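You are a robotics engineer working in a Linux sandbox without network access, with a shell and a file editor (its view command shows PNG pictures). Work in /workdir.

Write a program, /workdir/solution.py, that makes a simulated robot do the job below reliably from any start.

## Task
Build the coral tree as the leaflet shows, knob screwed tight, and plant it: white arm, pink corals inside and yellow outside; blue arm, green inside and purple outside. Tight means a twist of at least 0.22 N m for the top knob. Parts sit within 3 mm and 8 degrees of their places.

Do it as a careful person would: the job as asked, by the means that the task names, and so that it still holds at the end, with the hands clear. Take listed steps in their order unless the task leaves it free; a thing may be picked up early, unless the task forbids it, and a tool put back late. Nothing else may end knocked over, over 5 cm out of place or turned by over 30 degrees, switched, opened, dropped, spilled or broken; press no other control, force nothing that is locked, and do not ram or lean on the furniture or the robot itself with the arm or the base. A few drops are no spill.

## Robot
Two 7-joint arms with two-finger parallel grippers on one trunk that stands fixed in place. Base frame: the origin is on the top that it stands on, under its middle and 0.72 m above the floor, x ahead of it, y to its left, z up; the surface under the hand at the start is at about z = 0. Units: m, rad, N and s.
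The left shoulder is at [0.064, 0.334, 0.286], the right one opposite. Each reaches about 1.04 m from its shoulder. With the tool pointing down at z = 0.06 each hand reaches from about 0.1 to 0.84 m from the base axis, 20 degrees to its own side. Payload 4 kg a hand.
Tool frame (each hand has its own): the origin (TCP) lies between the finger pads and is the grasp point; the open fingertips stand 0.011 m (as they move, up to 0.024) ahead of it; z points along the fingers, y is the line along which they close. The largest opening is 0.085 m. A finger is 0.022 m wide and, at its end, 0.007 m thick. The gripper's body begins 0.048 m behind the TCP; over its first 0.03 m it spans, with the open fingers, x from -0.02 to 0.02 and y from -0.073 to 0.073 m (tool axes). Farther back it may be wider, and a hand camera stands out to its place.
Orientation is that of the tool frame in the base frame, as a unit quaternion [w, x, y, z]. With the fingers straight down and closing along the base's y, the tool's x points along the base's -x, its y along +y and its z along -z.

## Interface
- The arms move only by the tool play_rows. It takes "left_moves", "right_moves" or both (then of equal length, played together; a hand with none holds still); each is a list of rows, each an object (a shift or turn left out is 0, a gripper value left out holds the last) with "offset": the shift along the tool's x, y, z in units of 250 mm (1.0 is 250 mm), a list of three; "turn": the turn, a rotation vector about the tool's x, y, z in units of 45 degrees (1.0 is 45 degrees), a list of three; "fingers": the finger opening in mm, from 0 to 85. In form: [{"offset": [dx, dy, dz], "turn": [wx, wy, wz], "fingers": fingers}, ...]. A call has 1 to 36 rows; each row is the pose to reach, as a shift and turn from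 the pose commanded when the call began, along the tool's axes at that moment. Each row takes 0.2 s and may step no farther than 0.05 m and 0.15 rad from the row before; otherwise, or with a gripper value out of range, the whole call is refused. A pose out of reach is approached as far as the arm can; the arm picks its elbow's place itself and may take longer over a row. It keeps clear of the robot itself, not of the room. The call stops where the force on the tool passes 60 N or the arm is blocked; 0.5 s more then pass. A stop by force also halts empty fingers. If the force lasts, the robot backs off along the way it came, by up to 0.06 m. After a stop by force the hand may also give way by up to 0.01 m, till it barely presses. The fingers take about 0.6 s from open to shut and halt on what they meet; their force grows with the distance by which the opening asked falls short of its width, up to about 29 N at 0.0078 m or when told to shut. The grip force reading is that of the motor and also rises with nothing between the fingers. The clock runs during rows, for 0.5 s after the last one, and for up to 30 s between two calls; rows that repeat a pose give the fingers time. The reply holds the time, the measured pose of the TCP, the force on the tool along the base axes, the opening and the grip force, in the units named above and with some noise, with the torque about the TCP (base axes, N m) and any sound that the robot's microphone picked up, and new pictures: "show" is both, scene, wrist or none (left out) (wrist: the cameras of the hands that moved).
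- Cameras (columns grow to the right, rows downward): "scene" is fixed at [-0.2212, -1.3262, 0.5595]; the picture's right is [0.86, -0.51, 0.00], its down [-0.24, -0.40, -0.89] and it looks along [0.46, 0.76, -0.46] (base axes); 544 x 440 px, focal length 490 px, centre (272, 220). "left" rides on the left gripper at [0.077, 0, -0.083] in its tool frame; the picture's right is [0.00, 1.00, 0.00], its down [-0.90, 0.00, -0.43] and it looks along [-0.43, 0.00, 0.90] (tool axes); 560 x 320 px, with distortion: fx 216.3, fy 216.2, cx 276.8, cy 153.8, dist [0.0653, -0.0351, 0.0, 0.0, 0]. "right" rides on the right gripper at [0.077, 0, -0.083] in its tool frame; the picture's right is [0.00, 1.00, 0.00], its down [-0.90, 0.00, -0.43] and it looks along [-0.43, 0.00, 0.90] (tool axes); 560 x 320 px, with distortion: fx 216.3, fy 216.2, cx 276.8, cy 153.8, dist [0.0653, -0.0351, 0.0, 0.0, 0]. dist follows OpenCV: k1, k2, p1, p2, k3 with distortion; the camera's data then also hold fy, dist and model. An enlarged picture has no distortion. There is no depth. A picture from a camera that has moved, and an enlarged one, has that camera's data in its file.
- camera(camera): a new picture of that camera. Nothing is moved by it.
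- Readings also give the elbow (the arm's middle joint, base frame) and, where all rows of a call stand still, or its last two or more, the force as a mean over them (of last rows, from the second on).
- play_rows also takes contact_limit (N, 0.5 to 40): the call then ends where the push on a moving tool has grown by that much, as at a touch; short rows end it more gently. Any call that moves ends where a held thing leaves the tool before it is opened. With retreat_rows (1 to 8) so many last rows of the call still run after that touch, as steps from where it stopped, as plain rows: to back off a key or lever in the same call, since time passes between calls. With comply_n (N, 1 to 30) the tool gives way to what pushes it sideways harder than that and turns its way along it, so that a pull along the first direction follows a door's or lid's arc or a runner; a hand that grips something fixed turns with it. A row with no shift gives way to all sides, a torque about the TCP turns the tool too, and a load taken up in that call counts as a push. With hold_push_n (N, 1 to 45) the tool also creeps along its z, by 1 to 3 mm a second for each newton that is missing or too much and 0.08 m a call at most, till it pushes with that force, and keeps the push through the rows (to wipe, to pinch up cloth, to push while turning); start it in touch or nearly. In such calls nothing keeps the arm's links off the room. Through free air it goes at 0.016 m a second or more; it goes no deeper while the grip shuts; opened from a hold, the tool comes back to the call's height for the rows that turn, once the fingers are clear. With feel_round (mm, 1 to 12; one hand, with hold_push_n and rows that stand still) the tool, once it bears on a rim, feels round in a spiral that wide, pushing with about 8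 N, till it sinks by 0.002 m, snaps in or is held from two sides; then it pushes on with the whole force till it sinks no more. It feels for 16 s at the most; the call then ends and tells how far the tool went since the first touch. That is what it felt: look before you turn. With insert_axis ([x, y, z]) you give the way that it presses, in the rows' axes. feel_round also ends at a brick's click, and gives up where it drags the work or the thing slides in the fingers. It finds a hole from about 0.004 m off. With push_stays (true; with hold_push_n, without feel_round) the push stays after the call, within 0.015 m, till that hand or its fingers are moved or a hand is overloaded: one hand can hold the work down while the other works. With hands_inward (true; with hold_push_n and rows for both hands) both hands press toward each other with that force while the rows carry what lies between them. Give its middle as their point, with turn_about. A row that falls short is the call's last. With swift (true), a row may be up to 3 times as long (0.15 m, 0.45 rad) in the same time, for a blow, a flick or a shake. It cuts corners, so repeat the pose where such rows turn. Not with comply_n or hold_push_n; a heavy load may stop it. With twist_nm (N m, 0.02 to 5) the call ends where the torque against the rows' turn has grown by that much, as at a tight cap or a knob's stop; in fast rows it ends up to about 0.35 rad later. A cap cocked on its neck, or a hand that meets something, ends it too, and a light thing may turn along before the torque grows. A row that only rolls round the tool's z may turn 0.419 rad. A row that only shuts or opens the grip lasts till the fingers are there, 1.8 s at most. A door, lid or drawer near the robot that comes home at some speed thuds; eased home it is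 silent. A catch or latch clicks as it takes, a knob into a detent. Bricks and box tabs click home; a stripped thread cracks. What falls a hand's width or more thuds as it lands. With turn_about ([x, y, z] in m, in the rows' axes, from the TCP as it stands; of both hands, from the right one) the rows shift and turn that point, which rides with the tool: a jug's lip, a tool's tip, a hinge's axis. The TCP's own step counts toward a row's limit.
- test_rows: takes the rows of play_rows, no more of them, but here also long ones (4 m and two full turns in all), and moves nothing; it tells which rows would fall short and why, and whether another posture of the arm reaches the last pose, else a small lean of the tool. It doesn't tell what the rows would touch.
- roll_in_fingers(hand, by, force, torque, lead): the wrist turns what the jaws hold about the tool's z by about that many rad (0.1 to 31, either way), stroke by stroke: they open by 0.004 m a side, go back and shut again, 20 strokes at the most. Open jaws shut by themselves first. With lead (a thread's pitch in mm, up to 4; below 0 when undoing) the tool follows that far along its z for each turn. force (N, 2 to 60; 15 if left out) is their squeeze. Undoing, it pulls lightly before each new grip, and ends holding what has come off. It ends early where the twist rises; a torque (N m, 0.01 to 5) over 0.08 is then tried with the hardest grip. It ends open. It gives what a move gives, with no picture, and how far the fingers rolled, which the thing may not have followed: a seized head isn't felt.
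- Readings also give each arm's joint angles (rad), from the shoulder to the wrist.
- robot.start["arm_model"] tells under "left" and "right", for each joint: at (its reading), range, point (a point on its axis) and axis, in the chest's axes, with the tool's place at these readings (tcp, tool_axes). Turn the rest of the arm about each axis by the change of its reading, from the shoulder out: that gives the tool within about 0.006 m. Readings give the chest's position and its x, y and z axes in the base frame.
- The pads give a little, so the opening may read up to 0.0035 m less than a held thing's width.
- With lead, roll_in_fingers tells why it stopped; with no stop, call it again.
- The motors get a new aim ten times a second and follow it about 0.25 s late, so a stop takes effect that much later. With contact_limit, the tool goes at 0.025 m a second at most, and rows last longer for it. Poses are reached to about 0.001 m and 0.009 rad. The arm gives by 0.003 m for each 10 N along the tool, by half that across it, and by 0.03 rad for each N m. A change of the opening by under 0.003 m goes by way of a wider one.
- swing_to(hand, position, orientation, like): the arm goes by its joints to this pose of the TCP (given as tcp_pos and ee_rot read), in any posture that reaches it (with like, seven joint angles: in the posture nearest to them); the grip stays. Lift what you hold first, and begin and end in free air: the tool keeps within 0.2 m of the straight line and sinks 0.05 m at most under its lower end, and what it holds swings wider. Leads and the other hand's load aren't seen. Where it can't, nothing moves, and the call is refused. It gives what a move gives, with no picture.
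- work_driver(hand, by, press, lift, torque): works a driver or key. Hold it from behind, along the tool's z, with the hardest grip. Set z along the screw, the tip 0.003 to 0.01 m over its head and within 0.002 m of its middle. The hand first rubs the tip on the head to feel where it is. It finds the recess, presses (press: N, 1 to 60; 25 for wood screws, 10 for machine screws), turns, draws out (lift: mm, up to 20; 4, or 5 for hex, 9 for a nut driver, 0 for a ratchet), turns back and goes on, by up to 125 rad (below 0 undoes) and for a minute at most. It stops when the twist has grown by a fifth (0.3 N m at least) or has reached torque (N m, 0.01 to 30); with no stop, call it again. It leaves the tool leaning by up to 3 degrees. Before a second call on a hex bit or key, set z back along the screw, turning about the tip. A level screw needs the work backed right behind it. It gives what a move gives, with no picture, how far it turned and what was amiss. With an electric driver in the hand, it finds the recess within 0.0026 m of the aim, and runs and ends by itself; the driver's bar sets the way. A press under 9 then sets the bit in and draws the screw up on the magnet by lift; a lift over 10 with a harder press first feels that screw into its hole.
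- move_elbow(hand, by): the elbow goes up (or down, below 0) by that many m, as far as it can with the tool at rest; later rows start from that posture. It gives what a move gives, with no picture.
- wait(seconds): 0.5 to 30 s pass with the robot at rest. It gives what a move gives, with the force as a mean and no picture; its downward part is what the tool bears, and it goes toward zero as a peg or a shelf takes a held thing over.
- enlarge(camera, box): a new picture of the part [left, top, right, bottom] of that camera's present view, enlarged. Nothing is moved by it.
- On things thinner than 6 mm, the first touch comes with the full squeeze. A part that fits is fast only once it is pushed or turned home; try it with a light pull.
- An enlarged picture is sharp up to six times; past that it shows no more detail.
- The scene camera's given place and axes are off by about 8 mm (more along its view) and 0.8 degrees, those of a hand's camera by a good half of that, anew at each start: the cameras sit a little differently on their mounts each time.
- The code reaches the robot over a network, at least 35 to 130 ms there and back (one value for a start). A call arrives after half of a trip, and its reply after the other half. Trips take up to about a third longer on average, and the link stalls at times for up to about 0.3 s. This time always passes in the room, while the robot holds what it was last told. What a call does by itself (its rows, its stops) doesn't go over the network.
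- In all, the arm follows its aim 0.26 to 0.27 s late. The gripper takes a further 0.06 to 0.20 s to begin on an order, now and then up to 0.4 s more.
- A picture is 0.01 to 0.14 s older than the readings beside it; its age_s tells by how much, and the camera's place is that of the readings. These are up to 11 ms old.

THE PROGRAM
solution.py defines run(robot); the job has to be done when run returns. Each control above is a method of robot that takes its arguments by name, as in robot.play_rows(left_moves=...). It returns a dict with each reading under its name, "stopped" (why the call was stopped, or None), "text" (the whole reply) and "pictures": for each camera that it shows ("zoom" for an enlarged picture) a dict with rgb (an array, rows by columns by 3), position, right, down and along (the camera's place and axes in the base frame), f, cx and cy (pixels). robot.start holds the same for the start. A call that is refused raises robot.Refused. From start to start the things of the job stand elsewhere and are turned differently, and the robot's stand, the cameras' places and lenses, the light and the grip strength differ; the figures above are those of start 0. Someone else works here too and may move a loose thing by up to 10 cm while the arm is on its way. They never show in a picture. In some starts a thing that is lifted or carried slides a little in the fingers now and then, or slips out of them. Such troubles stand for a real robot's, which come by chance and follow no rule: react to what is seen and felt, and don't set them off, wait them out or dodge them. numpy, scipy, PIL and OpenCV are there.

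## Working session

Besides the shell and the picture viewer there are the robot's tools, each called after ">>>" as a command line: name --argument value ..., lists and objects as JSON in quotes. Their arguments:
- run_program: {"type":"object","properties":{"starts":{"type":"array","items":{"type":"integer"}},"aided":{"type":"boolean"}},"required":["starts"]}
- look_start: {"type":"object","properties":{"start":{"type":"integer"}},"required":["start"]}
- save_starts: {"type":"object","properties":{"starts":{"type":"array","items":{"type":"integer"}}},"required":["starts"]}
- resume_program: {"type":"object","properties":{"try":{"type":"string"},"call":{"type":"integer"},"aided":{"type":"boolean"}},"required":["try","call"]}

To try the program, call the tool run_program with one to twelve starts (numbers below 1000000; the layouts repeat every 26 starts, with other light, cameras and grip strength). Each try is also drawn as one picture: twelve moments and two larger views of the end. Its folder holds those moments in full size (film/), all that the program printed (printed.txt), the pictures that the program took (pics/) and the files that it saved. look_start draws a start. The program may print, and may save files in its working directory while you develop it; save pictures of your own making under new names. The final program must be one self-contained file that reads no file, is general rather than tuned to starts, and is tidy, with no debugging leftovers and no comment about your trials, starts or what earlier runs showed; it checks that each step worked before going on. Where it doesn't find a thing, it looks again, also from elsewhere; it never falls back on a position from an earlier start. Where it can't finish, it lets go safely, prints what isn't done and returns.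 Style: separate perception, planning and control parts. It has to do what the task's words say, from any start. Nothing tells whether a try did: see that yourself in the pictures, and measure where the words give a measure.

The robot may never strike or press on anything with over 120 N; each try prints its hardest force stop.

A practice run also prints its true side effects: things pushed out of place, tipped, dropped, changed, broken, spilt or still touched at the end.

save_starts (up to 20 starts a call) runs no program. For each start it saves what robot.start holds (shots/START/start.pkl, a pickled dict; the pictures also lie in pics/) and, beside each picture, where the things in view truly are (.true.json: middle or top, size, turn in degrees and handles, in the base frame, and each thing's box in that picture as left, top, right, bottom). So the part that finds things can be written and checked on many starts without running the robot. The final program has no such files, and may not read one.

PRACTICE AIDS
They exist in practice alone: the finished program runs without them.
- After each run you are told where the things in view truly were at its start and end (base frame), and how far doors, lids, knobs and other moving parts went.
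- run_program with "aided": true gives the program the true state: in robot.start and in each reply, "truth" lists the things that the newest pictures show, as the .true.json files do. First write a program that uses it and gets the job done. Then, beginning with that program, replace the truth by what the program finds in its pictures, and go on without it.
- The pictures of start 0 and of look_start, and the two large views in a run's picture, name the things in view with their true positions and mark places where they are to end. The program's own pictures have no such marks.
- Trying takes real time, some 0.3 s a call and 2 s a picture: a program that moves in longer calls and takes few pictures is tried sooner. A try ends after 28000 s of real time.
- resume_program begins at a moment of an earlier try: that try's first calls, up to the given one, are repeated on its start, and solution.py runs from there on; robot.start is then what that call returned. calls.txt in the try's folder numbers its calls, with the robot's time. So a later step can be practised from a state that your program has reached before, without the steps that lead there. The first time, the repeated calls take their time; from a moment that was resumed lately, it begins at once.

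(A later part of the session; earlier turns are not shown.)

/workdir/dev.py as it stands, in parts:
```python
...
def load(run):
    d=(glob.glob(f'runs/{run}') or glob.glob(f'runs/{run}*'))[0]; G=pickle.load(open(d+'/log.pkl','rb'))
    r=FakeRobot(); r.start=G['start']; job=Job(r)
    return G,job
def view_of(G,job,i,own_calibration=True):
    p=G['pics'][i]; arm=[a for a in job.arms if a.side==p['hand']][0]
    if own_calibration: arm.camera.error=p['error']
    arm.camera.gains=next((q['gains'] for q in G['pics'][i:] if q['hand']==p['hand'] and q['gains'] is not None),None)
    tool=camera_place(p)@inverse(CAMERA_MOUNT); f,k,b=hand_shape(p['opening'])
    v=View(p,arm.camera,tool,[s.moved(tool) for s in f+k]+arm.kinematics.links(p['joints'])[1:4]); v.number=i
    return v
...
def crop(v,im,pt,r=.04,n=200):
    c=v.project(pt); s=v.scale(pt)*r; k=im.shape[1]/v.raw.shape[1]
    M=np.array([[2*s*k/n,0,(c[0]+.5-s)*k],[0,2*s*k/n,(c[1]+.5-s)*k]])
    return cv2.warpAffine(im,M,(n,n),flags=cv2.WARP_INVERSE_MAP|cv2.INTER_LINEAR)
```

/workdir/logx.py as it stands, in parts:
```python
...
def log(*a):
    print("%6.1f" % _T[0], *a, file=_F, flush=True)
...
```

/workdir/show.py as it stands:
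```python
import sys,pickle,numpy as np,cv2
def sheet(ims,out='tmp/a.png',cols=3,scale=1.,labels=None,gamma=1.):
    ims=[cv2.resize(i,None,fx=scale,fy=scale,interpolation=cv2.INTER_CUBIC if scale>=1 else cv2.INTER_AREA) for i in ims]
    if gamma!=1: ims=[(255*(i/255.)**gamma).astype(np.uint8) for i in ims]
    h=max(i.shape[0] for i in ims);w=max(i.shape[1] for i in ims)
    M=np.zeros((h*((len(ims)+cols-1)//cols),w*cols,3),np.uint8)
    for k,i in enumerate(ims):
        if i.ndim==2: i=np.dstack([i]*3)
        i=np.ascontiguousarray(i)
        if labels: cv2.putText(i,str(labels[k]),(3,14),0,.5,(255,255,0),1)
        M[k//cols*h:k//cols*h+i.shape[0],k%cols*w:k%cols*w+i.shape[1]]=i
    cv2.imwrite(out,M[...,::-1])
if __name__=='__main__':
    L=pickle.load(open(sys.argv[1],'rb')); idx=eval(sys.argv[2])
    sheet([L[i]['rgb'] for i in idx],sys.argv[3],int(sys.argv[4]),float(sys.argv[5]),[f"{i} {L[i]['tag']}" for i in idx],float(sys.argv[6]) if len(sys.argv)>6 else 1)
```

```bash
cd /workdir && cat src/5_planning.py
```

```text
# ======================================================================================
# Planning
# ======================================================================================

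AMPLE = 0.015       # more clearance than this counts for nothing
RELEASE = 0.012     # the fingers open by this much to let go
EASY = 3.5          # a plan that costs less than this is taken without a look at roundabout ones
TILTS = (0, 12, -12, 22, -22, 30, -30, 38, -38, 48, -48, -53, 62, 70)
UPWARD = np.vstack([Z, ring(0.6, 0.8, corners=8), ring(0.98, 0.2, corners=8)])


@dataclass(eq=False)
class Grip:
    tool: np.ndarray        # in the frame of the thing
    width: float
    cost: float


@dataclass(eq=False)
class Seat:
    """Where a thing is to go: it fits there in that many turns about z, and sinks by `depth` on the way."""
    place: np.ndarray       # in the frame of the base, if there is one
    turns: int
    depth: float = 0.0
    base: Thing = None

    @property
    def pose(self):
        return self.base.pose @ self.place if self.base else self.place

    @property
    def ways(self):
        return [turn(Z * 2 * np.pi * k / self.turns) for k in range(self.turns)]


@dataclass(eq=False)
class Pick:
    grasp: np.ndarray
    hover: np.ndarray
    opening: float
    cost: float


@dataclass(eq=False)
class Transfer:
    arm: "Arm"
    thing: Thing
    grip: Grip
    pick: Pick
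    seat: Seat
    turned: np.ndarray      # the thing's pose in the frame of the seat
    cost: float             # with that of the transfers that have to follow

    @property
    def outcome(self):
        return {self.thing: self.seat.pose @ self.turned}


@lru_cache(None)
def grips(kind):
    """The ways to hold the kind's body between the pads, best first."""
    found = []
    for yaw in np.arange(0, 360, 15 if kind.is_round else 90):
        length, width = kind.size[:2] if yaw % 180 == 0 else kind.size[1::-1]
        if width > 0.065:
            continue
        pad = np.array(list(itertools.product(np.linspace(-0.011, 0.011, 23), [0], np.linspace(-0.036, 0, 37))))
        for tilt in TILTS:
            axes = pointing_down(0, tilt * DEGREE)
            points = apply(axes, pad + Z * fingertip(width))
            height = kind.grip_floor - points[:, 2].min()
            middle = points[points[:, 2] + height < kind.size[2], 0].mean()
            offsets = (0, 0.03, -0.03, 0.045, -0.045, 0.065, -0.065) if length > 0.1 else (0,)
            for offset in offsets + (math.copysign(0.003, tilt),) * (abs(tilt) > 45 and not kind.is_round):
                cost = (tilt / (60 if kind.size[2] > 0.03 else 32)) ** 2 + (5 * offset / length) ** 2
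                cost += 0.3 * (kind.peg and tilt > 0)       # the coral then hides its hole from the camera
                found.append(Grip(turn(Z * yaw * DEGREE) @ shift(offset - middle, 0, height) @ axes, width, cost))
    return sorted(found, key=lambda grip: grip.cost)


def sphere_cloud(solids, margin):
    return np.vstack([solid.spheres() for solid in solids]) + (0, 0, 0, margin)


@lru_cache(None)
def hand_spheres(millimetres):
    return [sphere_cloud(solids, margin)
            for solids, margin in zip(hand_shape(millimetres / 1000), (0.0005, 0.003, 0.007))]


@lru_cache(None)
def load_spheres(kind):
    return sphere_cloud(kind.solids, 0.0)


class Room:
    """Solids to keep clear of. As much as `leeway` of the usual margins may be used up."""

    def __init__(self, solids, leeway):
        self.planes = np.array([solid.planes for solid in solids]).reshape(-1, 10, 4)
        self.low = np.array([solid.low for solid in solids]).reshape(-1, 3)
        self.high = np.array([solid.high for solid in solids]).reshape(-1, 3)
        self.leeway = leeway

    def slack(self, spheres, pose=np.eye(4), margin=0.0):
        """The least gap, beyond the margin, between these spheres and the solids."""
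        centres = apply(pose, spheres[:, :3]).astype(np.float32)
        reach = spheres[:, 3].max() + margin + AMPLE
        near = self.planes[((self.low < centres.max(0) + reach) & (self.high > centres.min(0) - reach)).all(1)]
        if not len(near):
            return AMPLE
        return min(AMPLE, ((near[..., :3] @ centres.T + near[..., 3:]).max(1) - spheres[:, 3]).min() - margin + self.leeway)

    def hand_cost(self, poses, opening, margin=0.0):
        """A cost that rises as the hand comes near anything on its way through the poses; endless if it touches."""
        fingers, *others = hand_spheres(round(opening * 1000))
        least = AMPLE
        for pose in poses:
            least = min([least] + [self.slack(spheres, pose, margin) for spheres in others])
            if least < 0 or self.slack(fingers, pose, margin) < 0:
                return math.inf
        return (1 - least / AMPLE) ** 2

    def load_passes(self, kind, poses, margin):
        return all(self.slack(load_spheres(kind), pose, margin) >= 0 for pose in poses)

    def links_pass(self, kinematics, joints):
        elbow, wrist, tool = kinematics.forward(joints)
        centres = np.vstack([np.linspace(elbow, wrist, 9), np.linspace(wrist, apply(tool, -0.19 * Z), 4)])
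        return self.slack(np.insert(centres, 3, 0.06, axis=1)) >= 0


def reach_cost(kinematics, poses):
    """The worst strain on the joints on the way through the poses."""
    worst, joints = 0.0, None
    for pose in poses:
        before, joints = joints, kinematics.solve(pose, joints)
        worst = max(worst, kinematics.strain(joints))
        if worst == math.inf:
            break
        if before is not None and abs(joints - before).max() > 0.3:
            worst = math.inf if abs(joints - before).max() > 2 else max(worst, 2.0)
    return worst


def way_cost(arm, room, poses, opening):
    """The cost of a straight way that leads from free air in to the work."""
    cost = reach_cost(arm.kinematics, poses)
    if cost < math.inf:
        cost += room.hand_cost(poses[::-1], opening)
    if cost < math.inf and room.links_pass(arm.kinematics, arm.kinematics.solve(poses[-1])):
        return cost
    return math.inf


def bends(poses):
    """The first and the last of these evenly spaced poses, and those at which their way bends."""
    return [pose for k, pose in enumerate(poses)
            if k in (0, len(poses) - 1) or not np.allclose(poses[k - 1] + poses[k + 1], 2 * pose)]


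def joint_travel(a, b):
    return float(abs(a - b) @ (0.1, 0.1, 0.0, 0.1, 0.05, 0.05, 0.05))


def above_seat(pose, seat):
    return shift(z=max(seat.depth + 0.035, 0.06)) @ pose


class Planner:
    def __init__(self, scene, arms):
        self.scene, self.arms = scene, arms
        self.failed = []        # transfers that went wrong; grips like theirs are shunned
        self.leeway = 0.0       # raised for a transfer that cannot be made with the usual margins

    def room(self, arm, without=()):
        """What this arm has to keep clear of while the other one is parked."""
        solids = self.scene.obstacles(without) + [arm.kinematics.column]
        for other in self.arms:
            if other is not arm:
                pose = self.parking_pose(other)
                solids += other.kinematics.links(other.kinematics.solve(pose)) + [cylinder(0.2, -0.18, 0.02).moved(pose)]
        return Room(solids, self.leeway)

    @staticmethod
    def parking_pose(arm):
        x, y, _ = arm.kinematics.shoulder
        return on_table(x, y, math.copysign(65 * DEGREE, y)) @ shift(0.28, 0, 0.45) @ pointing_down(np.pi)

    def pick(self, arm, room, thing, grip):
        """The best way in to take the thing with this grip, or None."""
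        pose, grasp = thing.pose, thing.pose @ grip.tool
        if grasp[2, 2] > -0.25 or arm.kinematics.strain(arm.kinematics.solve(grasp)) == math.inf:
            return None
        ways = [(Z, 0.0)] + [(-grasp[:3, 2], 0.5)] * bool(grasp[2, 2] > -0.97 and not thing.kind.peg)
        for (away, way_price), (gap, gap_price) in itertools.product(ways, ((0.011, 0.0), (0.007, 0.3), (0.004, 1.0))):
            hover = frame(0.08 * away) @ grasp
            way, opening = straight(hover, grasp), grip.width + 2 * gap
            cost = way_cost(arm, room, way, opening)
            if cost < math.inf:
                cost += room.hand_cost([grasp], grip.width) + min(room.hand_cost([shift(z=0.06) @ hover], opening), 1.5)
            if cost < math.inf and room.load_passes(
                    thing.kind, [frame(p[:3, 3] - grasp[:3, 3]) @ pose for p in way[:-1]], -0.006):
                cost += sum(max(0, 2.5 - 4 * angle(grasp, plan.pick.grasp @ turn(Z * by))) for by in (0, np.pi)
                            for plan in self.failed if plan.thing is thing and distance(grasp, plan.pick.grasp) < 0.02)
                return Pick(grasp, hover, opening, cost + way_price + gap_price)
        return None

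    def put_cost(self, arm, room, tool, grip, seat):
        if arm.kinematics.strain(arm.kinematics.solve(tool)) == math.inf:
            return math.inf
        return way_cost(arm, room, straight(above_seat(tool, seat), tool), grip.width + RELEASE)

    def put(self, arm, seat):
        """The best turn in which the thing that the arm holds can be put into the seat, or None."""
        room, grip = self.room(arm), Grip(inverse(arm.in_hand), arm.opening, 0.0)
        best, limit = None, math.inf
        for turned in seat.ways:
            tool = seat.pose @ turned @ grip.tool
            cost = self.put_cost(arm, room, tool, grip, seat)
            if cost < limit:
                cost += 2 * joint_travel(arm.joints, arm.kinematics.solve(tool))
            if cost < limit:
                best, limit = turned, cost
        return best

    def transfer(self, thing, seat, limit=math.inf):
        """The best way to bring the thing to the seat with one grip, or None if none costs less than the limit."""
        best = None
        for arm in sorted(self.arms, key=lambda a: a.price):
            room, known = self.room(arm, [thing]), {}
            for grip in grips(thing.kind):
                if arm.price + grip.cost >= limit:
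                    break
                if thing.kind is KNOB and seat.base and grip.tool[2, 2] > -0.999:
                    continue
                puts = []
                for turned in seat.ways:
                    tool = seat.pose @ turned @ grip.tool
                    key = (tool + 2).round(4).tobytes()
                    if key not in known:
                        known[key] = self.put_cost(arm, room, tool, grip, seat), arm.kinematics.solve(tool)
                    if arm.price + grip.cost + known[key][0] < limit:
                        puts.append((turned, *known[key]))
                pick = puts and self.pick(arm, room, thing, grip)
                if not pick:
                    continue
                at_pick = arm.kinematics.solve(pick.hover)
                for turned, put_cost, at_put in puts:
                    cost = (arm.price + grip.cost + pick.cost + put_cost
                            + joint_travel(arm.joints, at_pick) + joint_travel(at_pick, at_put))
                    if cost < limit:
                        best, limit = Transfer(arm, thing, grip, pick, seat, turned, cost), cost
        return best

    def via_free_place(self, thing, then, limit, later=None):
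        """The best transfer of the thing to a free place, given the plan that `then(limit)` makes afterwards.

        `later` tells where other things will be by that time.
        """
        best, later = None, later or {}
        for stop in self.free_places(thing, later)[:14]:
            first = self.transfer(thing, stop, limit - 0.5)
            if first:
                with self.scene.supposing({**later, **first.outcome}):
                    second = then(limit - 0.5 - first.cost)
                if second:
                    first.cost += second.cost + 0.5
                    best, limit = first, first.cost - 0.3
        return best

    def relay(self, thing, seat, limit=math.inf, later=None):
        """The first of two transfers that bring the thing to the seat, or None."""
        return self.via_free_place(thing, lambda rest: self.transfer(thing, seat, rest), limit, later)

    def make_way(self, thing, seat, limit=math.inf):
        """A transfer of another part that stands in the way, or None."""
        def then(rest):
            return self.transfer(thing, seat, rest) or (rest == math.inf and self.relay(thing, seat))

        def nearness(other):
            return min(distance(other.pose, thing.pose), distance(other.pose, seat.pose))

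        parts = [other for other in self.scene.standing([thing]) if other.state == "loose" and other.kind not in (STAND, TRAY)]
        for other in sorted(parts, key=nearness)[:4]:
            with self.scene.supposing({other: shift(z=-1)}):
                helps = then(limit - 1)
            plan = helps and self.via_free_place(other, then, limit)
            if plan:
                return plan
        return None

    def next_transfer(self, things, seat):
        """The first transfer of the best way to get one of the things to the seat, or None."""
        best = None
        for way in (self.transfer, self.relay, self.make_way):
            for thing in things:
                best = way(thing, seat, best.cost if best else math.inf) or best
            if best and best.cost < EASY:
                break
        return best

    def seat(self, step):
        base = self.scene.all(step.base)[0]
        return Seat(step.seat, step.kind.fits or 24, step.depth, base)

    def open_steps(self):
        """The steps that are still to be done, in their order."""
        return [step for step in STEPS if all(distance(thing.pose, self.seat(step).pose) > 0.02
                                              for thing in self.scene.all(step.kind, "fitted"))]

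    def plan(self, step):
        """The next transfer toward getting this step done, or None."""
        for self.leeway in (0.0, 0.003):
            plan = step.kind is WHITE_ARM and self.forestall([each for each in self.open_steps() if each.base is STAND])
            plan = plan or self.next_transfer(self.scene.all(step.kind, "loose"), self.seat(step))
            if plan:
                return plan
        return None

    def forestall(self, steps):
        """A transfer that takes a part out of where the tree will close in on it during these steps, or None."""
        later = {}
        for step in steps:
            seat = self.seat(step)
            thing = next(thing for thing in self.scene.all(step.kind, "loose") if thing not in later)
            if any(solid.gap(thing.middle) < 0.15 for other in later for solid in Thing(other.kind, later[other]).solids):
                with self.scene.supposing(later):
                    plan = self.transfer(thing, seat, EASY) or self.next_transfer([thing], seat)
                early = (not plan or plan.cost > EASY) and self.relay(thing, seat, plan.cost - 0.5 if plan else math.inf, later)
                if early:
                    return early
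            later[thing] = seat.pose
        return None

    def free_places(self, thing, later):
        """Seats for a short stop, those with most room and in easy reach first."""
        if thing.kind.peg:
            tray = self.scene.all(TRAY)[0]
            return [Seat(hole, 24, thing.kind.peg, tray) for hole in self.scene.free_holes(tray, thing)]
        ys = np.arange(self.scene.span[0] + 0.06, self.scene.span[1] - 0.1, 0.02)
        places = np.array(list(itertools.product(np.arange(0.1, 0.5, 0.02), ys, [0.0])))
        solids = self.scene.obstacles([thing])[1:] + self.scene.fixtures
        solids += [solid for other in later for solid in Thing(other.kind, later[other]).solids]
        room = np.min([solid.gap(places + Z * max(solid.low[2], 0)) for solid in solids], axis=0) - thing.kind.radius
        out = np.min([np.linalg.norm((places - arm.kinematics.shoulder)[:, :2], axis=1) for arm in self.arms], axis=0)
        merit = np.minimum(room, 0.05) + 0.5 * np.minimum(out, 0.3) - 0.03 * np.linalg.norm(places - thing.middle, axis=1)
        chosen = []
        for k in np.argsort(-merit):
            if room[k] > 0.012 and all(np.linalg.norm(places[k] - other) > 0.06 for other in chosen):
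                chosen.append(places[k])
        return [Seat(frame(place), 24) for place in chosen]

    @staticmethod
    def passage_cost(arm, room, poses, margin=0.0):
        """The cost of taking the hand, as it is and with its load, through these poses."""
        if arm.load and not room.load_passes(arm.load.kind, [pose @ arm.in_hand for pose in poses], margin):
            return math.inf
        return room.hand_cost(poses, arm.opening, margin)

    def ladder(self, arm, room, pose):
        """Poses that lead step by step from this one up into open air."""
        def cost(way):
            after = frame(0.04 * way) @ rungs[-1]
            joints = arm.kinematics.solve(after)
            if joints is None or not room.links_pass(arm.kinematics, joints):
                return math.inf
            return (arm.kinematics.strain(joints) + 1.5 * (1 - way[2])
                    + min(self.passage_cost(arm, room, straight(rungs[-1], after)[1:]), 5)
                    + self.passage_cost(arm, room, straight(rungs[-1], after)[1:], -0.003)
                    + min(self.passage_cost(arm, room, [after], 0.015), 1))

        rungs = [pose]
        while rungs[-1][2, 3] < 0.44 and len(rungs) < 14:
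            way = Z if cost(Z) < 0.3 else min(UPWARD, key=cost)
            if cost(way) == math.inf:
                break
            rungs.append(frame(0.04 * way) @ rungs[-1])
        return rungs

    def route(self, arm, goal, floor=0.0):
        """The lowest clear way to the goal, or None: poses to climb, postures to swing and poses to sink through."""
        room, kinematics = self.room(arm), arm.kinematics

        @lru_cache(None)
        def is_clear(first, last):
            postures = np.linspace(first, last, 3 + int(abs(np.subtract(last, first)).max() / 0.06))[1:-1]
            return (self.passage_cost(arm, room, [kinematics.forward(joints)[2] for joints in postures], 0.018) < math.inf
                    and all(room.links_pass(kinematics, joints) for joints in postures[::2]))

        ladders = [self.ladder(arm, room, pose) for pose in (arm.pose, goal)]
        ends = [[rungs[:k + 1] for k, rung in enumerate(rungs) if rung[2, 3] > floor or rung is rungs[-1]] for rungs in ladders]
        pairs = sorted(itertools.product(*ends), key=lambda pair: len(pair[0]) + len(pair[1]))
        aloft = kinematics.solve(shift(0.38, kinematics.shoulder[1], 0.45) @ pointing_down(np.pi))
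        for rolls, (up, down) in itertools.product(("on the way", "first", "last", "aloft"), pairs):
            first, last = arm.joints if len(up) == 1 else kinematics.solve(up[-1]), kinematics.solve(down[-1])
            if last is None:
                continue
            at = {"first": first, "last": last, "aloft": aloft}.get(rolls)
            between = [] if at is None else [(*at[:6], first[6]), (*at[:6], last[6])]
            postures = list(dict.fromkeys([tuple(first), *between, tuple(last)]))
            if all(is_clear(a, b) for a, b in zip(postures, postures[1:])):
                return bends(up), np.array(postures[1:]), bends(down)[::-1]
        return None

    def viewpoint(self, arm, point, away, facing=None):
        """A pose from which the camera looks down on the point from that far, and its cost; or (None, inf).

        `facing` is the hand's preferred turn about the vertical.
        """
        room, solids = self.room(arm), self.scene.blockers()
        solids = [solid for solid in solids if solid.gap(point) > 0.01] + [a.kinematics.column for a in self.arms]
        sights = np.vstack([Z] + [ring(math.sin(a * DEGREE), math.cos(a * DEGREE), corners=8) for a in (14, 28, 42)])
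        options = []
        for yaw, tilt in itertools.product(range(0, 360, 30), (25, 5)):
            axes = pointing_down(yaw * DEGREE, tilt * DEGREE)
            askew = 0 if facing is None else 1 - math.cos(yaw * DEGREE - facing)
            for sight in sights:
                pose = frame(point + away * sight) @ axes @ frame(-CAMERA_MOUNT[:3, 3])
                x, y, z = apply(inverse(pose @ CAMERA_MOUNT), point)
                joints = arm.kinematics.solve(pose)
                strain = arm.kinematics.strain(joints)
                if strain < math.inf and abs(x) < 0.75 * z and -0.45 * z < y < 0.3 * z:
                    cost = 6 * (1 - sight[2]) + 2 * (y / z) ** 2 + joint_travel(arm.joints, joints)
                    options.append((cost + strain + askew, pose, joints))
        for cost, pose, joints in sorted(options, key=lambda option: option[0]):
            eye = apply(pose, CAMERA_MOUNT[:3, 3])
            if (self.passage_cost(arm, room, [pose], 0.025) < math.inf and room.links_pass(arm.kinematics, joints)
                    and not hidden(eye, point[None], solids, 0.008)[0]):
                return pose, cost
        return None, math.inf
```

```bash
cd /workdir && cat build.py logx.py dropx.py dev.py mock.py ed.py lg.sh ev.sh ov.py
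```

```text
import glob,sys
src=''.join(open(f).read() for f in sorted(glob.glob('/workdir/src/[0-9]_*.py'))).rstrip('\n')+'\n'
open('/workdir/core.py','w').write(src)
for extra in sys.argv[1:]:
    src+='\n\n'+open(extra).read()
open('/workdir/solution.py','w').write(src)
import ast,builtins,importlib,numpy,re
core=importlib.import_module('core'); text=open('/workdir/core.py').read(); tree=ast.parse(text)
N=list(ast.walk(tree))
stored={n.id for n in N if isinstance(n,ast.Name) and isinstance(n.ctx,ast.Store)}|{n.arg for n in N if isinstance(n,ast.arg)}
defs={n.name for n in N if isinstance(n,(ast.FunctionDef,ast.ClassDef))}
import symtable
def walk(t):
    for s in t.get_symbols():
        if t.get_name()!='top' and s.is_global() and s.is_referenced() and not hasattr(core,s.get_name()) and not hasattr(builtins,s.get_name()): print('UNDEFINED',s.get_name(),'in',t.get_name())
        if 0 and s.is_local() and not s.is_referenced() and not s.get_name().startswith(('_','.','self')) and not any(s.get_name() in d.get_identifiers() for d in desc(t)): print('unused local',s.get_name(),'in',t.get_name())
    for c in t.get_children(): walk(c)
def desc(t): return [d for c in t.get_children() for d in [c]+desc(c)]
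walk(symtable.symtable(text,'core','exec'))
own={n.attr for n in N if isinstance(n,ast.Attribute) and isinstance(n.ctx,ast.Store)}|defs|{n.target.id for n in N if isinstance(n,ast.AnnAssign)}|{'NORMALS'}
lib=set().union(*map(dir,(numpy,numpy.linalg,numpy.ndarray,core.cv2,core.math,core.itertools,core.Rotation,list,dict,set,str)))|{'start','Refused','play_rows','swing_to','enlarge','roll_in_fingers','wait','x','camera','test_rows'}
used={n.attr for n in N if isinstance(n,ast.Attribute) and isinstance(n.ctx,ast.Load)}
for a in used-own-lib: print('UNKNOWN ATTRIBUTE',a)
used|={n.id for n in N if isinstance(n,ast.Name) and isinstance(n.ctx,ast.Load)}
tops={t.id for n in tree.body if isinstance(n,ast.Assign) for x in n.targets for t in ast.walk(x) if isinstance(t,ast.Name)}
u=(own|tops)-used-{'run','__init__','__post_init__'}
if u: print('unused:',*sorted(u))
import pickle as _pk, time as _tm, traceback as _tb, sys as _sys
np.set_printoptions(precision=2, suppress=True, linewidth=220)
_LOG = {"pics": [], "events": []}
_F = None
_T = [0.0]
def log(*a):
    print("%6.1f" % _T[0], *a, file=_F, flush=True)
def lean(pose): return math.acos(np.clip(pose[2, 2], -1, 1))
def _p(T):
    return "%s yaw %.1f lean %.1f" % (np.round(T[:3, 3] * 1e3, 1), math.degrees(math.atan2(T[1, 0], T[0, 0])), math.degrees(lean(T)))
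def _wrap(cls, name, after):
    f = getattr(cls, name)
    def g(self, *a, **k):
        t = _tm.time()
        try:
            r = f(self, *a, **k)
        except Exception as e:
            log("!!", name, repr(e)[:300]); raise
        after(self, r, a, k, _tm.time() - t)
        return r
    setattr(cls, name, g)
class _Spy:
    def __init__(s, r): s._r = r
    def __getattr__(s, n):
        f = getattr(s._r, n)
        if n in ("start", "Refused"): return f
        def g(**k):
            try: r = f(**k)
            except s._r.Refused as e: log("!! refused:", str(e)[:400]); raise
            _Spy.n += 1; _Spy.last = r
            _T[0] = r.get("t", _T[0])
            extra = [l for l in r["text"].split("\n") if not l.startswith(("left", "right", "chest", "t:", "truth", "hardest", "stops so") + ("stopped",) * (n == "play_rows"))]
            if extra and n != "enlarge": log("   text:", extra)
            return r
        return g
_Spy.n = 0
def _state(a):
    return "#%d %s %s err %s F %s M %s op %.1f q %s" % (_Spy.n, a.side[0], _p(a.pose), np.round((a.reading - a.aim)[:3, 3] * 1e3, 1), np.array(_Spy.last[a.side + "_force"]), a.torque, a.opening * 1e3, a.joints)
_wrap(Arm, "play", lambda a, r, x, k, t: log("  play", len(x[0]), k or "", _state(a), r or ""))
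_wrap(Arm, "swing", lambda a, r, x, k, t: log("  swing", _state(a), "" if r else "!! REFUSED %s" % x[0]))
def _pic(a, v, x, k, t):
    p = dict(_Spy.last["pictures"]["zoom"]); v.number = len(_LOG["pics"])
    p.update(hand=a.side, opening=a.opening, joints=a.joints, truth=_Spy.last.get("truth"), call=_Spy.n, error=a.camera.error.copy(), gains=a.camera.gains,
             tag="/".join(f.name for f in _tb.extract_stack()[-6:-2] if f.name != "g")[-28:],
             things=[(t.kind.name, t.pose.copy(), t.state) for t in _JOB[0].scene.things], load=a.load and (a.load.kind.name, a.in_hand.copy()))
    _LOG["pics"].append(p); log("  pic", v.number, p["tag"], "bias", a.bias * 1e3)
_wrap(Arm, "photograph", _pic)
_JOB = []
_wrap(Job, "__init__", lambda j, *a: _JOB.append(j))
_wrap(Scene, "candidates", lambda s, r, a, k, t: log("candidates", a[1].name, "%.1fs" % t, [(round(float(x.quality), 2), _p(x.pose)[:-9]) for x in r[:4]]))
_locate = locate
def locate(view, kind, pose, blockers=(), *a, **k):
    seen = _locate(view, kind, pose, blockers, *a, **k)
    name = _sys._getframe(1).f_code.co_name
    if name in ("locate_held", "update_by_hole", "is_at_hand"): _seen(name, view, kind, pose, blockers, seen)
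    return seen
_wrap(Scene, "sight", lambda s, r, a, k, t: _seen("sight%d" % len(a[0]), a[0][0], a[1].kind, a[1].pose, s.blockers(a[1]), r))
def _seen(name, view, kind, pose, blockers, seen):
        d = inverse(view.tool) @ seen.pose @ inverse(pose) @ view.tool
        m = apply(seen.pose, kind.middle) - apply(pose, kind.middle)
        log("    seen", kind.name, name, "q %.2f sight %.2f col %.2f" % (seen.quality, seen.in_sight, colour_share(view, kind, seen.pose, blockers)), "d", m * 1e3, "tool", m @ view.tool[:3, :3] * 1e3, "rot", rotation_vector(d) / DEGREE)
_wrap(Scene, "lacks", lambda s, r, a, k, t: log("    lacks", a[1].kind.name, r, crown_shares(a[0], [a[1].pose], s.blockers(a[1]))))
_wrap(Thing, "lose", lambda s, *a: log("LOST", s.kind.name))
_wrap(Scene, "review", lambda s, *a: log("    reviewed", [(t.kind.name, _p(t.pose)[:-9]) for t in s.things if t.kind in ARMS + (STAND, TRAY)]))
_wrap(Job, "deliver", lambda *a: None)
_wrap(Job, "fetch", lambda *a: None)
_wrap(Job, "build", lambda *a: None)
_check = Arm.check_grip
def _checked(a, stopped):
    try:
        _check(a, stopped)
    except Mishap:
        log("DROP", _state(a), _Spy.last["stopped"]); raise
Arm.check_grip = _checked
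def _plan(p):
    return "%s %s tilt %.0f off %.0f gap %.0f cost %.2f (pick %.2f) from %s to %s" % (p.thing.kind.name, p.arm.side, math.degrees(math.asin(p.grip.tool[2, 0])), p.grip.tool[0, 3] * 1e3, (p.pick.opening - p.grip.width) * 500, p.cost, p.pick.cost, _p(p.thing.pose), _p(p.seat.pose @ p.turned))
_f = Job.fetch
def _fetch(j, p):
    log("FETCH", _plan(p)); _LOG["events"].append((_Spy.n, _snap(j))); return _f(j, p)
Job.fetch = _fetch
def _snap(j):
    s = j.scene
    return dict(things=[(t.kind.name, t.pose.copy(), s.things.index(t.base) if t.base else None, t.state) for t in s.things], span=s.span,
                leaflet=[(x.pose, x.size) for x in s.leaflet], unknown=[(x.pose, x.size) for x in s.unknown],
                arms=[(dict(a.camera.__dict__), a.is_parked, a.bias, a.aim) for a in j.arms])
_run = run
def run(robot):
    global _F
    _F = open("log.txt", "w"); t = _tm.time()
    _LOG["start"] = robot.start
    try:
        _run(_Spy(robot))
    except BaseException:
        print(_tb.format_exc()[-900:]); log(_tb.format_exc())
    finally:
        _pk.dump(_LOG, open("log.pkl", "wb"))
        print("sim %.0f s, real %.0f s, %d calls, %d pictures" % (_T[0], _tm.time() - t, _Spy.n, len(_LOG["pics"])))
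def _experiment(self):
    self.lookout.survey(); sc=self.scene; pl=self.planner; rng=np.random.default_rng(int(sc.things[1].pose[0,3]*1e6))
    self.lookout.review(sc.all(TRAY)[0])
    todo=[(t,'table') for k in (KNOB,LONG_COLLAR,SHORT_COLLAR,TAG) for t in sc.all(k)]
    todo+=[(sc.all(k)[0],'table') for k in CORALS]+[(sc.all(k)[1],'hole' if n==0 else 'tray') for n,k in enumerate(CORALS)]
    for thing,where in todo:
        try:
            seats=pl.free_places(Thing(TAG,thing.pose),{}); pl.arms=self.arms
            plan=next(p for p in (pl.transfer(thing,Seat(shift(z=.03)@s.place,24)) for s in seats) if p)
            self.fetch(plan); arm=plan.arm; side=np.zeros(3)
            if where=='table':
                self.pilot.travel(arm,shift(z=.07)@plan.seat.pose@plan.turned@inverse(arm.in_hand))
            if where!='hole':
                a=rng.uniform(0,6.28); side=np.array([math.cos(a),math.sin(a),0])*(.012 if where=='table' else .004)
            start=arm.pose; arm.go(frame(-3*side*(where=='table'))@start); arm.load=None
            rot=rng.normal(size=3)*.03*(where!='hole')
            arm.play([np.r_[side@start[:3,:3],rot]*k for k in range(1,6)],arm.opening+.02)
            thing.lose(); log('FORCED',thing.kind.name,where)
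            self.lookout.glance(thing.middle*(1,1,0),.45,.24)
            T=_Spy.last['truth']; T=T['things'] if isinstance(T,dict) else T
            t=min((x for x in T if x['name']==thing.kind.name),key=lambda x:np.linalg.norm(x['centre']-thing.middle*(1,1,0)),default=None)
            log('TRUTH',t); c=np.array(t['centre']) if t else thing.middle*(1,1,0)
            self.lookout.inspect(c,.07)
            thing.pose=frame(c*(1,1,0)+Z*(.022 if where!='table' else 0)); thing.state='loose'
        except (Mishap,StopIteration) as e: log('!! skipped',thing.kind.name,repr(e))
Job.build=_experiment
import pickle,time,json,glob,sys
from core import *
from show import sheet
np.set_printoptions(precision=2,suppress=True,linewidth=200)
NOM=frame((.077,0,-.083),Rotation.from_matrix(np.array([[0,1,0],[-.9023,0,-.4311],[-.4311,0,.9023]]).T).as_matrix())
def mkview(p,cam):
    tool=camera_place(p)@inverse(NOM); f,k,b=hand_shape(p['opening'])
    return View(p,cam,tool,[s.moved(tool) for s in f+k])
def draw(view,items,scale=1):
    im=cv2.resize(view.raw,None,fx=scale,fy=scale,interpolation=cv2.INTER_CUBIC)
    for name,s in items:
        for e in s.edges:
            if e.view is not view or not len(e.points): continue
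            uv=view.project(apply(s.pose,e.points))
            for u,w in zip(uv,e.strength*(abs(e.misses(s.pose))<1.5)):
                u=np.round((u+.5)*scale-.5).astype(int)
                if 0<=u[1]<im.shape[0] and 0<=u[0]<im.shape[1]: im[u[1],u[0]]=(0,255,0) if w>.5 else (255,0,0)
            cv2.putText(im,'%s%.2f'%(name,s.quality),tuple((uv.mean(0)*scale).astype(int)+(8,-8)),0,.4,(255,0,255),1)
    return im
KINDS=[STAND,TRAY,WEIGHT,SHORT_COLLAR,LONG_COLLAR,WHITE_ARM,BLUE_ARM,TAG,KNOB]
def lean(pose): return math.acos(np.clip(pose[2, 2], -1, 1))
class FakeRobot:
    class Refused(Exception): pass
def load(run):
    d=(glob.glob(f'runs/{run}') or glob.glob(f'runs/{run}*'))[0]; G=pickle.load(open(d+'/log.pkl','rb'))
    r=FakeRobot(); r.start=G['start']; job=Job(r)
    return G,job
def view_of(G,job,i,own_calibration=True):
    p=G['pics'][i]; arm=[a for a in job.arms if a.side==p['hand']][0]
    if own_calibration: arm.camera.error=p['error']
    arm.camera.gains=next((q['gains'] for q in G['pics'][i:] if q['hand']==p['hand'] and q['gains'] is not None),None)
    tool=camera_place(p)@inverse(CAMERA_MOUNT); f,k,b=hand_shape(p['opening'])
    v=View(p,arm.camera,tool,[s.moved(tool) for s in f+k]+arm.kinematics.links(p['joints'])[1:4]); v.number=i
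    return v
def P(T): return "%s yaw %.1f lean %.1f" % (np.round(T[:3, 3] * 1e3, 1), math.degrees(math.atan2(T[1, 0], T[0, 0])), math.degrees(lean(T)))
BYNAME={k.name:k for k in KIT}
def wire(view,im,solids,col=(255,255,0),scale=1):
    for s in solids:
        c=s.corners(); n=len(c)//2
        for a,b in [(i,(i+1)%n) for i in range(n)]+[(n+i,n+(i+1)%n) for i in range(n)]+[(i,i+n) for i in range(n)]*(n==4):
            pts=np.linspace(c[a],c[b],20); pts=pts[(pts-view.eye)@view.pose[:3,2]>.02]
            if len(pts)>1: cv2.polylines(im,[((view.project(pts)+.5)*scale-.5).round().astype(np.int32)],False,col,1)
    return im
def truths(G):
    T={}
    for p in [G['start']]+G['pics']:
        t=p.get('truth') or []
        for x in (t['things'] if isinstance(t,dict) else t): T[(x['name'],tuple(x['centre']))]=x
    return list(T.values())
def err(thing,T):
    n={'stand':'tree foot'}.get(thing.kind.name,thing.kind.name)
    c=[t for t in T if n in t['name']]
    if not c: return '?'
    t=min(c,key=lambda t:np.linalg.norm(t['centre'][:2]-thing.pose[:2,3]))
    return '%.1f,%.1f,%.0f'%(*((thing.pose[:2,3]-t['centre'][:2])*1e3),(math.degrees(math.atan2(thing.pose[1,0],thing.pose[0,0]))-t['yaw']+45)%90-45)
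def snap(j):
    s = j.scene
    return dict(things=[(t.kind.name, t.pose.copy(), s.things.index(t.base) if t.base else None, t.state) for t in s.things], span=s.span,
                leaflet=[(x.pose, x.size) for x in s.leaflet], unknown=[(x.pose, x.size) for x in s.unknown])
def restore(job,S):
    s=job.scene; s.things=[Thing(BYNAME[n],p.copy(),None,st) for n,p,b,st in S['things']]
    for t,(n,p,b,st) in zip(s.things,S['things']): t.base=None if b is None else s.things[b]
    s.span=S['span']; s.leaflet=[Solid(*x) for x in S['leaflet']]; s.unknown=[Solid(*x) for x in S['unknown']]
def scene_at(G,job,i):
    """the scene as it was known when picture i was taken"""
    p=G['pics'][i]; S=[s for n,s in G['events'] if n<=p['call']]
    restore(job,(S or [G['events'][0][1]])[-1]); s=job.scene
    for t,(n,pose,st) in zip(s.things,p['things']):
        t.pose,t.state=pose.copy(),st
        if st=='held': t.base=None
    return view_of(G,job,i)
def tr(p):
    t=p.get('truth') or []
    return t['things'] if isinstance(t,dict) else t
def RUNS(*pats): return [r[5:] for r in sorted(sum([glob.glob('runs/'+p+'*') for p in pats or ('018','02')],[])) if glob.glob(r+'/log.pkl')]
def hovers(kinds,*pats):
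    """(run,i,job,view,thing,true pose,is_close) for the pictures taken in fetch"""
    for run in RUNS(*pats):
        G,job=load(run)
        for i,p in enumerate(G['pics']):
            if p['tag'].endswith('/fetch'):
                T=camera_place(p)@inverse(CAMERA_MOUNT)
                n=min((x for x in p['things'] if x[2]=='loose' and x[0] not in('stand','tray')),key=lambda x:np.linalg.norm((x[1]-T)[:2,3]))
                if BYNAME[n[0]] not in kinds: continue
                v=scene_at(G,job,i); t=min(job.scene.all(BYNAME[n[0]]),key=lambda t:distance(t.pose,n[1]))
                c=[x for x in tr(p) if x['name']==n[0] and np.linalg.norm(x['centre'][:2]-t.pose[:2,3])<.02]
                yield run,i,job,v,t,(on_table(*c[0]['centre'][:2],math.radians(c[0]['yaw']),t.pose[2,3]) if c else None),T[2,3]-t.pose[2,3]<.07
def crop(v,im,pt,r=.04,n=200):
    c=v.project(pt); s=v.scale(pt)*r; k=im.shape[1]/v.raw.shape[1]
    M=np.array([[2*s*k/n,0,(c[0]+.5-s)*k],[0,2*s*k/n,(c[1]+.5-s)*k]])
    return cv2.warpAffine(im,M,(n,n),flags=cv2.WARP_INVERSE_MAP|cv2.INTER_LINEAR)
from dev import *
import core
CLOCK=[0]
def _set(a,pose):
    q=a.kinematics.solve(pose,a.joints)
    assert q is not None and a.kinematics.strain(q)<math.inf,('unreachable',P(pose),q)
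    a.reading=a.aim=pose; a.joints=q
def move(a,goal,speed=.2,**k):
    CLOCK[0]+=distance(a.aim,goal)/speed+.7
    for p in straight(a.aim,goal): _set(a,p)
def swing(a,q):
    goal=a.kinematics.forward(q)[2]; CLOCK[0]+=abs(q-a.joints).max()/.32+1; a.joints=q; _set(a,goal); return True
def fingers(a,o): a.opening=o or W[0]
W=[0]
Arm.move=move; Arm.swing=swing; Arm.set_fingers=fingers; Arm.photograph=lambda *a:None
Scene.follow=Scene.update=lambda *a,**k:True
Scene.lacks=lambda *a:False
Scene.is_at_hand=lambda *a:True
Job.check_aim=lambda *a:True
Lookout.review=lambda *a:None
core.locate_held=lambda *a:Sighting(None,0,[])
Arm.screw_tight=lambda *a:True
Lookout.calibrate=lambda j,a:setattr(a.camera,'is_calibrated',True)
f=Job.fetch; OUT=[]
def fetch(j,p):
    W[0]=p.grip.width
    OUT.append("%s%s:%s t%.0f o%.0f g%.0f c%.1f"%(p.thing.kind.name[:3],'' if p.seat.base and p.seat.base.kind is not TRAY else '*RELAY',p.arm.side[0],math.degrees(math.asin(p.grip.tool[2,0])),p.grip.tool[0,3]*1e3,(p.pick.opening-p.grip.width)*500,p.cost))
    return f(j,p)
Job.fetch=fetch
def mock(n):
    r=FakeRobot(); r.start=pickle.load(open(f'shots/{n}/start.pkl','rb')); job=Job(r); restore(job,pickle.load(open(f'scenes/{n}.pkl','rb')))
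    for a in job.arms: swing(a,a.kinematics.solve(job.planner.parking_pose(a))); a.is_parked=a.side=='left'
    job.arms[0].camera.is_calibrated=True; sc=job.scene; sc.span=(); sc.fence()
    if len(sc.leaflet)==2: sc.leaflet.append(block(((sc.leaflet[1].pose@shift(-(1+.1595)/2))[0,3]+.18,2),(-2,2),(0,.33)))
    for a in job.arms: a.camera.gains=1
    return job
if __name__=='__main__':
  for n in sys.argv[1:]:
    job=mock(n); OUT.clear(); CLOCK[0]=0; t=time.time()
    try:
        job.lookout.survey=lambda:None; job.build(); [job.pilot.park(a) for a in job.arms]; assert not job.planner.open_steps()
    except Exception as e:
        import traceback; OUT.append('FAIL %r %s'%(e,[f.name for f in traceback.extract_tb(e.__traceback__)]))
    print(n,'cpu %.0f sim %.0f'%(time.time()-t,CLOCK[0]),' | '.join(OUT))
def sub(path,*pairs):
    import glob
    path=glob.glob(f'/workdir/src/{path}_*.py')[0] if isinstance(path,int) else path
    s=open(path).read()
    for a,b in zip(pairs[::2],pairs[1::2]):
        assert s.count(a)==1,(s.count(a),a)
        s=s.replace(a,b)
    open(path,'w').write(s)
def cut(path,start,end,new):
    import glob
    path=glob.glob(f'/workdir/src/{path}_*.py')[0] if isinstance(path,int) else path
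    s=open(path).read(); assert s.count(start)==1,(s.count(start),start)
    i=s.index(start); j=s.index(end,i+1) if end else len(s)
    open(path,'w').write(s[:i]+new+s[j:])
#!/bin/bash
# lg.sh RUN [from-pattern]
sed -n "/${2:-FETCH}/,\$p" runs/$1/log.txt | sed -e 's/ q \[.*\]//' -e 's/bias.*//' -e 's/  */ /g' -e 's/\[ /[/g' -e 's/ \]/]/g' -e "s/'contact_limit'/cl/" -e 's/the force on the tool changed by as much as was asked/CONTACT/' | sed '/Traceback/,$d' | sed -e "s/, 'insert_axis[^}]*}/}/" | cut -c1-${3:-200}
#!/bin/bash
# ev.sh RUN : only the notable lines
./lg.sh $1 FETCH 330 | grep -E "FETCH|!!|DROP|stopped|feel_round|went since|fell short|candidates|LOST" | grep -v -E "roll_in|twist_nm" | sed -e 's/err \[[^]]*\] //' -e 's/; the commanded pose.*//' -e 's/ lean [0-9.]*//g' -e "s/'hold_push_n': 8, //" -e "s/, 'insert_axis.*}/}/" -e 's/ cost.*from/ from/' | cut -c1-${2:-200}
from dev import *
G,job=load(sys.argv[1]); ims=[]; L=G['pics']; idx=[i for i in eval(sys.argv[2]) if i<len(L)]
a=sys.argv[3:]+[None]*3
for i in idx:
    v=view_of(G,job,i); im=v.raw.copy(); p=L[i]
    if a[2]!='load':
      for n,pose,st in p['things']:
        if st!='held': wire(v,im,[s.moved(pose) for s in BYNAME[n].solids[:1 if BYNAME[n] in CORALS else 3]])
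    if p['load']: wire(v,im,[s.moved(v.tool@p['load'][1]) for s in BYNAME[p['load'][0]].solids[:1]],(255,0,0))
    ims.append(im)
sheet(ims,'tmp/a.png',int(a[0] or 4),float(a[1] or .7),[str(i) for i in idx])
```

```bash
cd /workdir && cat > t24.py <<'E'
from dev import *
ims=[];lab=[]
for run in ('022_start0','022_start3'):
    G,job=load(run); L=G['pics']
    lines=[l for l in open(f'runs/{run}/log.txt') if 'TRUTH' in l]
    for i,l in zip([12,17,22,27,32]+list(range(36,65,4)),lines):
        t=eval(l.split('TRUTH')[1])
        print(run[-1],i,t and {k:t[k] for k in t if k not in('box','handles','camera')})
        if i>=36 and t:
            for j in (i,i+1):
                v=view_of(G,job,j); ims.append(crop(v,v.raw,np.array(t['centre']),.05,220)); lab.append(f'{run[-1]}:{j}')
sheet(ims,'tmp/a.png',8,1,lab)
E
python t24.py
```

```text
0 12 None
0 17 {'name': 'long collar', 'centre': [0.499, -0.899, 0.025], 'size': [0.03, 0.03, 0.05], 'yaw': -60.0, 'tilt': 0, 'foot_top_z': [0.0, 0.05]}
0 22 {'name': 'long collar', 'centre': [0.1, -0.773, 0.025], 'size': [0.03, 0.03, 0.05], 'yaw': -103.0, 'tilt': 0, 'foot_top_z': [0.0, 0.05]}
0 27 {'name': 'short collar', 'centre': [0.175, -0.693, 0.013], 'size': [0.03, 0.03, 0.025], 'yaw': -89.0, 'tilt': 0, 'foot_top_z': [0.0, 0.025]}
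0 32 {'name': 'number tag', 'centre': [0.078, -0.653, 0.004], 'size': [0.048, 0.048, 0.008], 'yaw': -124.0, 'tilt': 0, 'foot_top_z': [0.0, 0.008]}
0 36 {'name': 'pink coral', 'centre': [0.369, -0.733, 0.014], 'size': [0.028, 0.028, 0.054], 'yaw': 140.0, 'tilt': 90, 'foot_top_z': [-0.003, 0.03]}
0 40 {'name': 'green coral', 'centre': [0.298, -0.692, 0.023], 'size': [0.028, 0.028, 0.046], 'yaw': 124.0, 'tilt': 0, 'foot_top_z': [0.0, 0.046]}
0 44 {'name': 'yellow coral', 'centre': [0.132, -0.629, 0.035], 'size': [0.028, 0.029, 0.069], 'yaw': 157.0, 'tilt': 0, 'foot_top_z': [0.0, 0.069]}
0 48 {'name': 'purple coral', 'centre': [0.263, -0.774, 0.031], 'size': [0.031, 0.028, 0.061], 'yaw': 165.0, 'tilt': 0, 'foot_top_z': [0.0, 0.061]}
0 52 {'name': 'pink coral', 'centre': [0.184, -0.187, 0.033], 'size': [0.028, 0.028, 0.054], 'yaw': -104.0, 'tilt': 0, 'foot_top_z': [0.006, 0.06]}
0 56 {'name': 'green coral', 'centre': [0.19, -0.151, 0.038], 'size': [0.028, 0.028, 0.046], 'yaw': 128.0, 'tilt': 95, 'foot_top_z': [0.021, 0.056]}
0 60 {'name': 'yellow coral', 'centre': [0.238, -0.199, 0.041], 'size': [0.028, 0.029, 0.069], 'yaw': -42.0, 'tilt': 0, 'foot_top_z': [0.006, 0.075]}
0 64 {'name': 'purple coral', 'centre': [0.238, -0.08, 0.014], 'size': [0.031, 0.028, 0.061], 'yaw': 79.0, 'tilt': 90, 'foot_top_z': [-0.004, 0.031]}
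3 12 None
3 17 {'name': 'long collar', 'centre': [0.185, -0.053, 0.025], 'size': [0.03, 0.03, 0.05], 'yaw': -121.0, 'tilt': 0, 'foot_top_z': [0.0, 0.05]}
3 22 {'name': 'long collar', 'centre': [0.185, -0.053, 0.025], 'size': [0.03, 0.03, 0.05], 'yaw': -121.0, 'tilt': 0, 'foot_top_z': [0.0, 0.05]}
3 27 {'name': 'short collar', 'centre': [0.205, 0.038, 0.013], 'size': [0.03, 0.03, 0.025], 'yaw': 1.0, 'tilt': 0, 'foot_top_z': [0.0, 0.025]}
3 32 {'name': 'number tag', 'centre': [0.369, -0.287, 0.004], 'size': [0.048, 0.048, 0.008], 'yaw': -84.0, 'tilt': 0, 'foot_top_z': [0.0, 0.008]}
3 36 {'name': 'pink coral', 'centre': [0.426, -0.009, 0.014], 'size': [0.028, 0.028, 0.054], 'yaw': 34.0, 'tilt': 90, 'foot_top_z': [-0.003, 0.03]}
3 40 {'name': 'green coral', 'centre': [0.38, 0.114, 0.014], 'size': [0.028, 0.028, 0.046], 'yaw': -124.0, 'tilt': 97, 'foot_top_z': [-0.007, 0.036]}
3 44 {'name': 'yellow coral', 'centre': [0.327, 0.079, 0.012], 'size': [0.028, 0.029, 0.069], 'yaw': 171.0, 'tilt': 102, 'foot_top_z': [-0.013, 0.038]}
3 48 {'name': 'purple coral', 'centre': [0.457, -0.083, 0.017], 'size': [0.031, 0.028, 0.061], 'yaw': -88.0, 'tilt': 75, 'foot_top_z': [-0.01, 0.043]}
3 52 {'name': 'pink coral', 'centre': [0.288, 0.199, 0.033], 'size': [0.028, 0.028, 0.054], 'yaw': -119.0, 'tilt': 0, 'foot_top_z': [0.006, 0.06]}
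3 56 {'name': 'green coral', 'centre': [0.282, 0.237, 0.038], 'size': [0.028, 0.028, 0.046], 'yaw': -68.0, 'tilt': 97, 'foot_top_z': [0.019, 0.058]}
3 60 {'name': 'yellow coral', 'centre': [0.339, 0.188, 0.041], 'size': [0.028, 0.029, 0.069], 'yaw': -42.0, 'tilt': 0, 'foot_top_z': [0.006, 0.075]}
3 64 {'name': 'purple coral', 'centre': [0.416, 0.314, 0.013], 'size': [0.031, 0.028, 0.061], 'yaw': -112.0, 'tilt': 93, 'foot_top_z': [-0.007, 0.034]}
```

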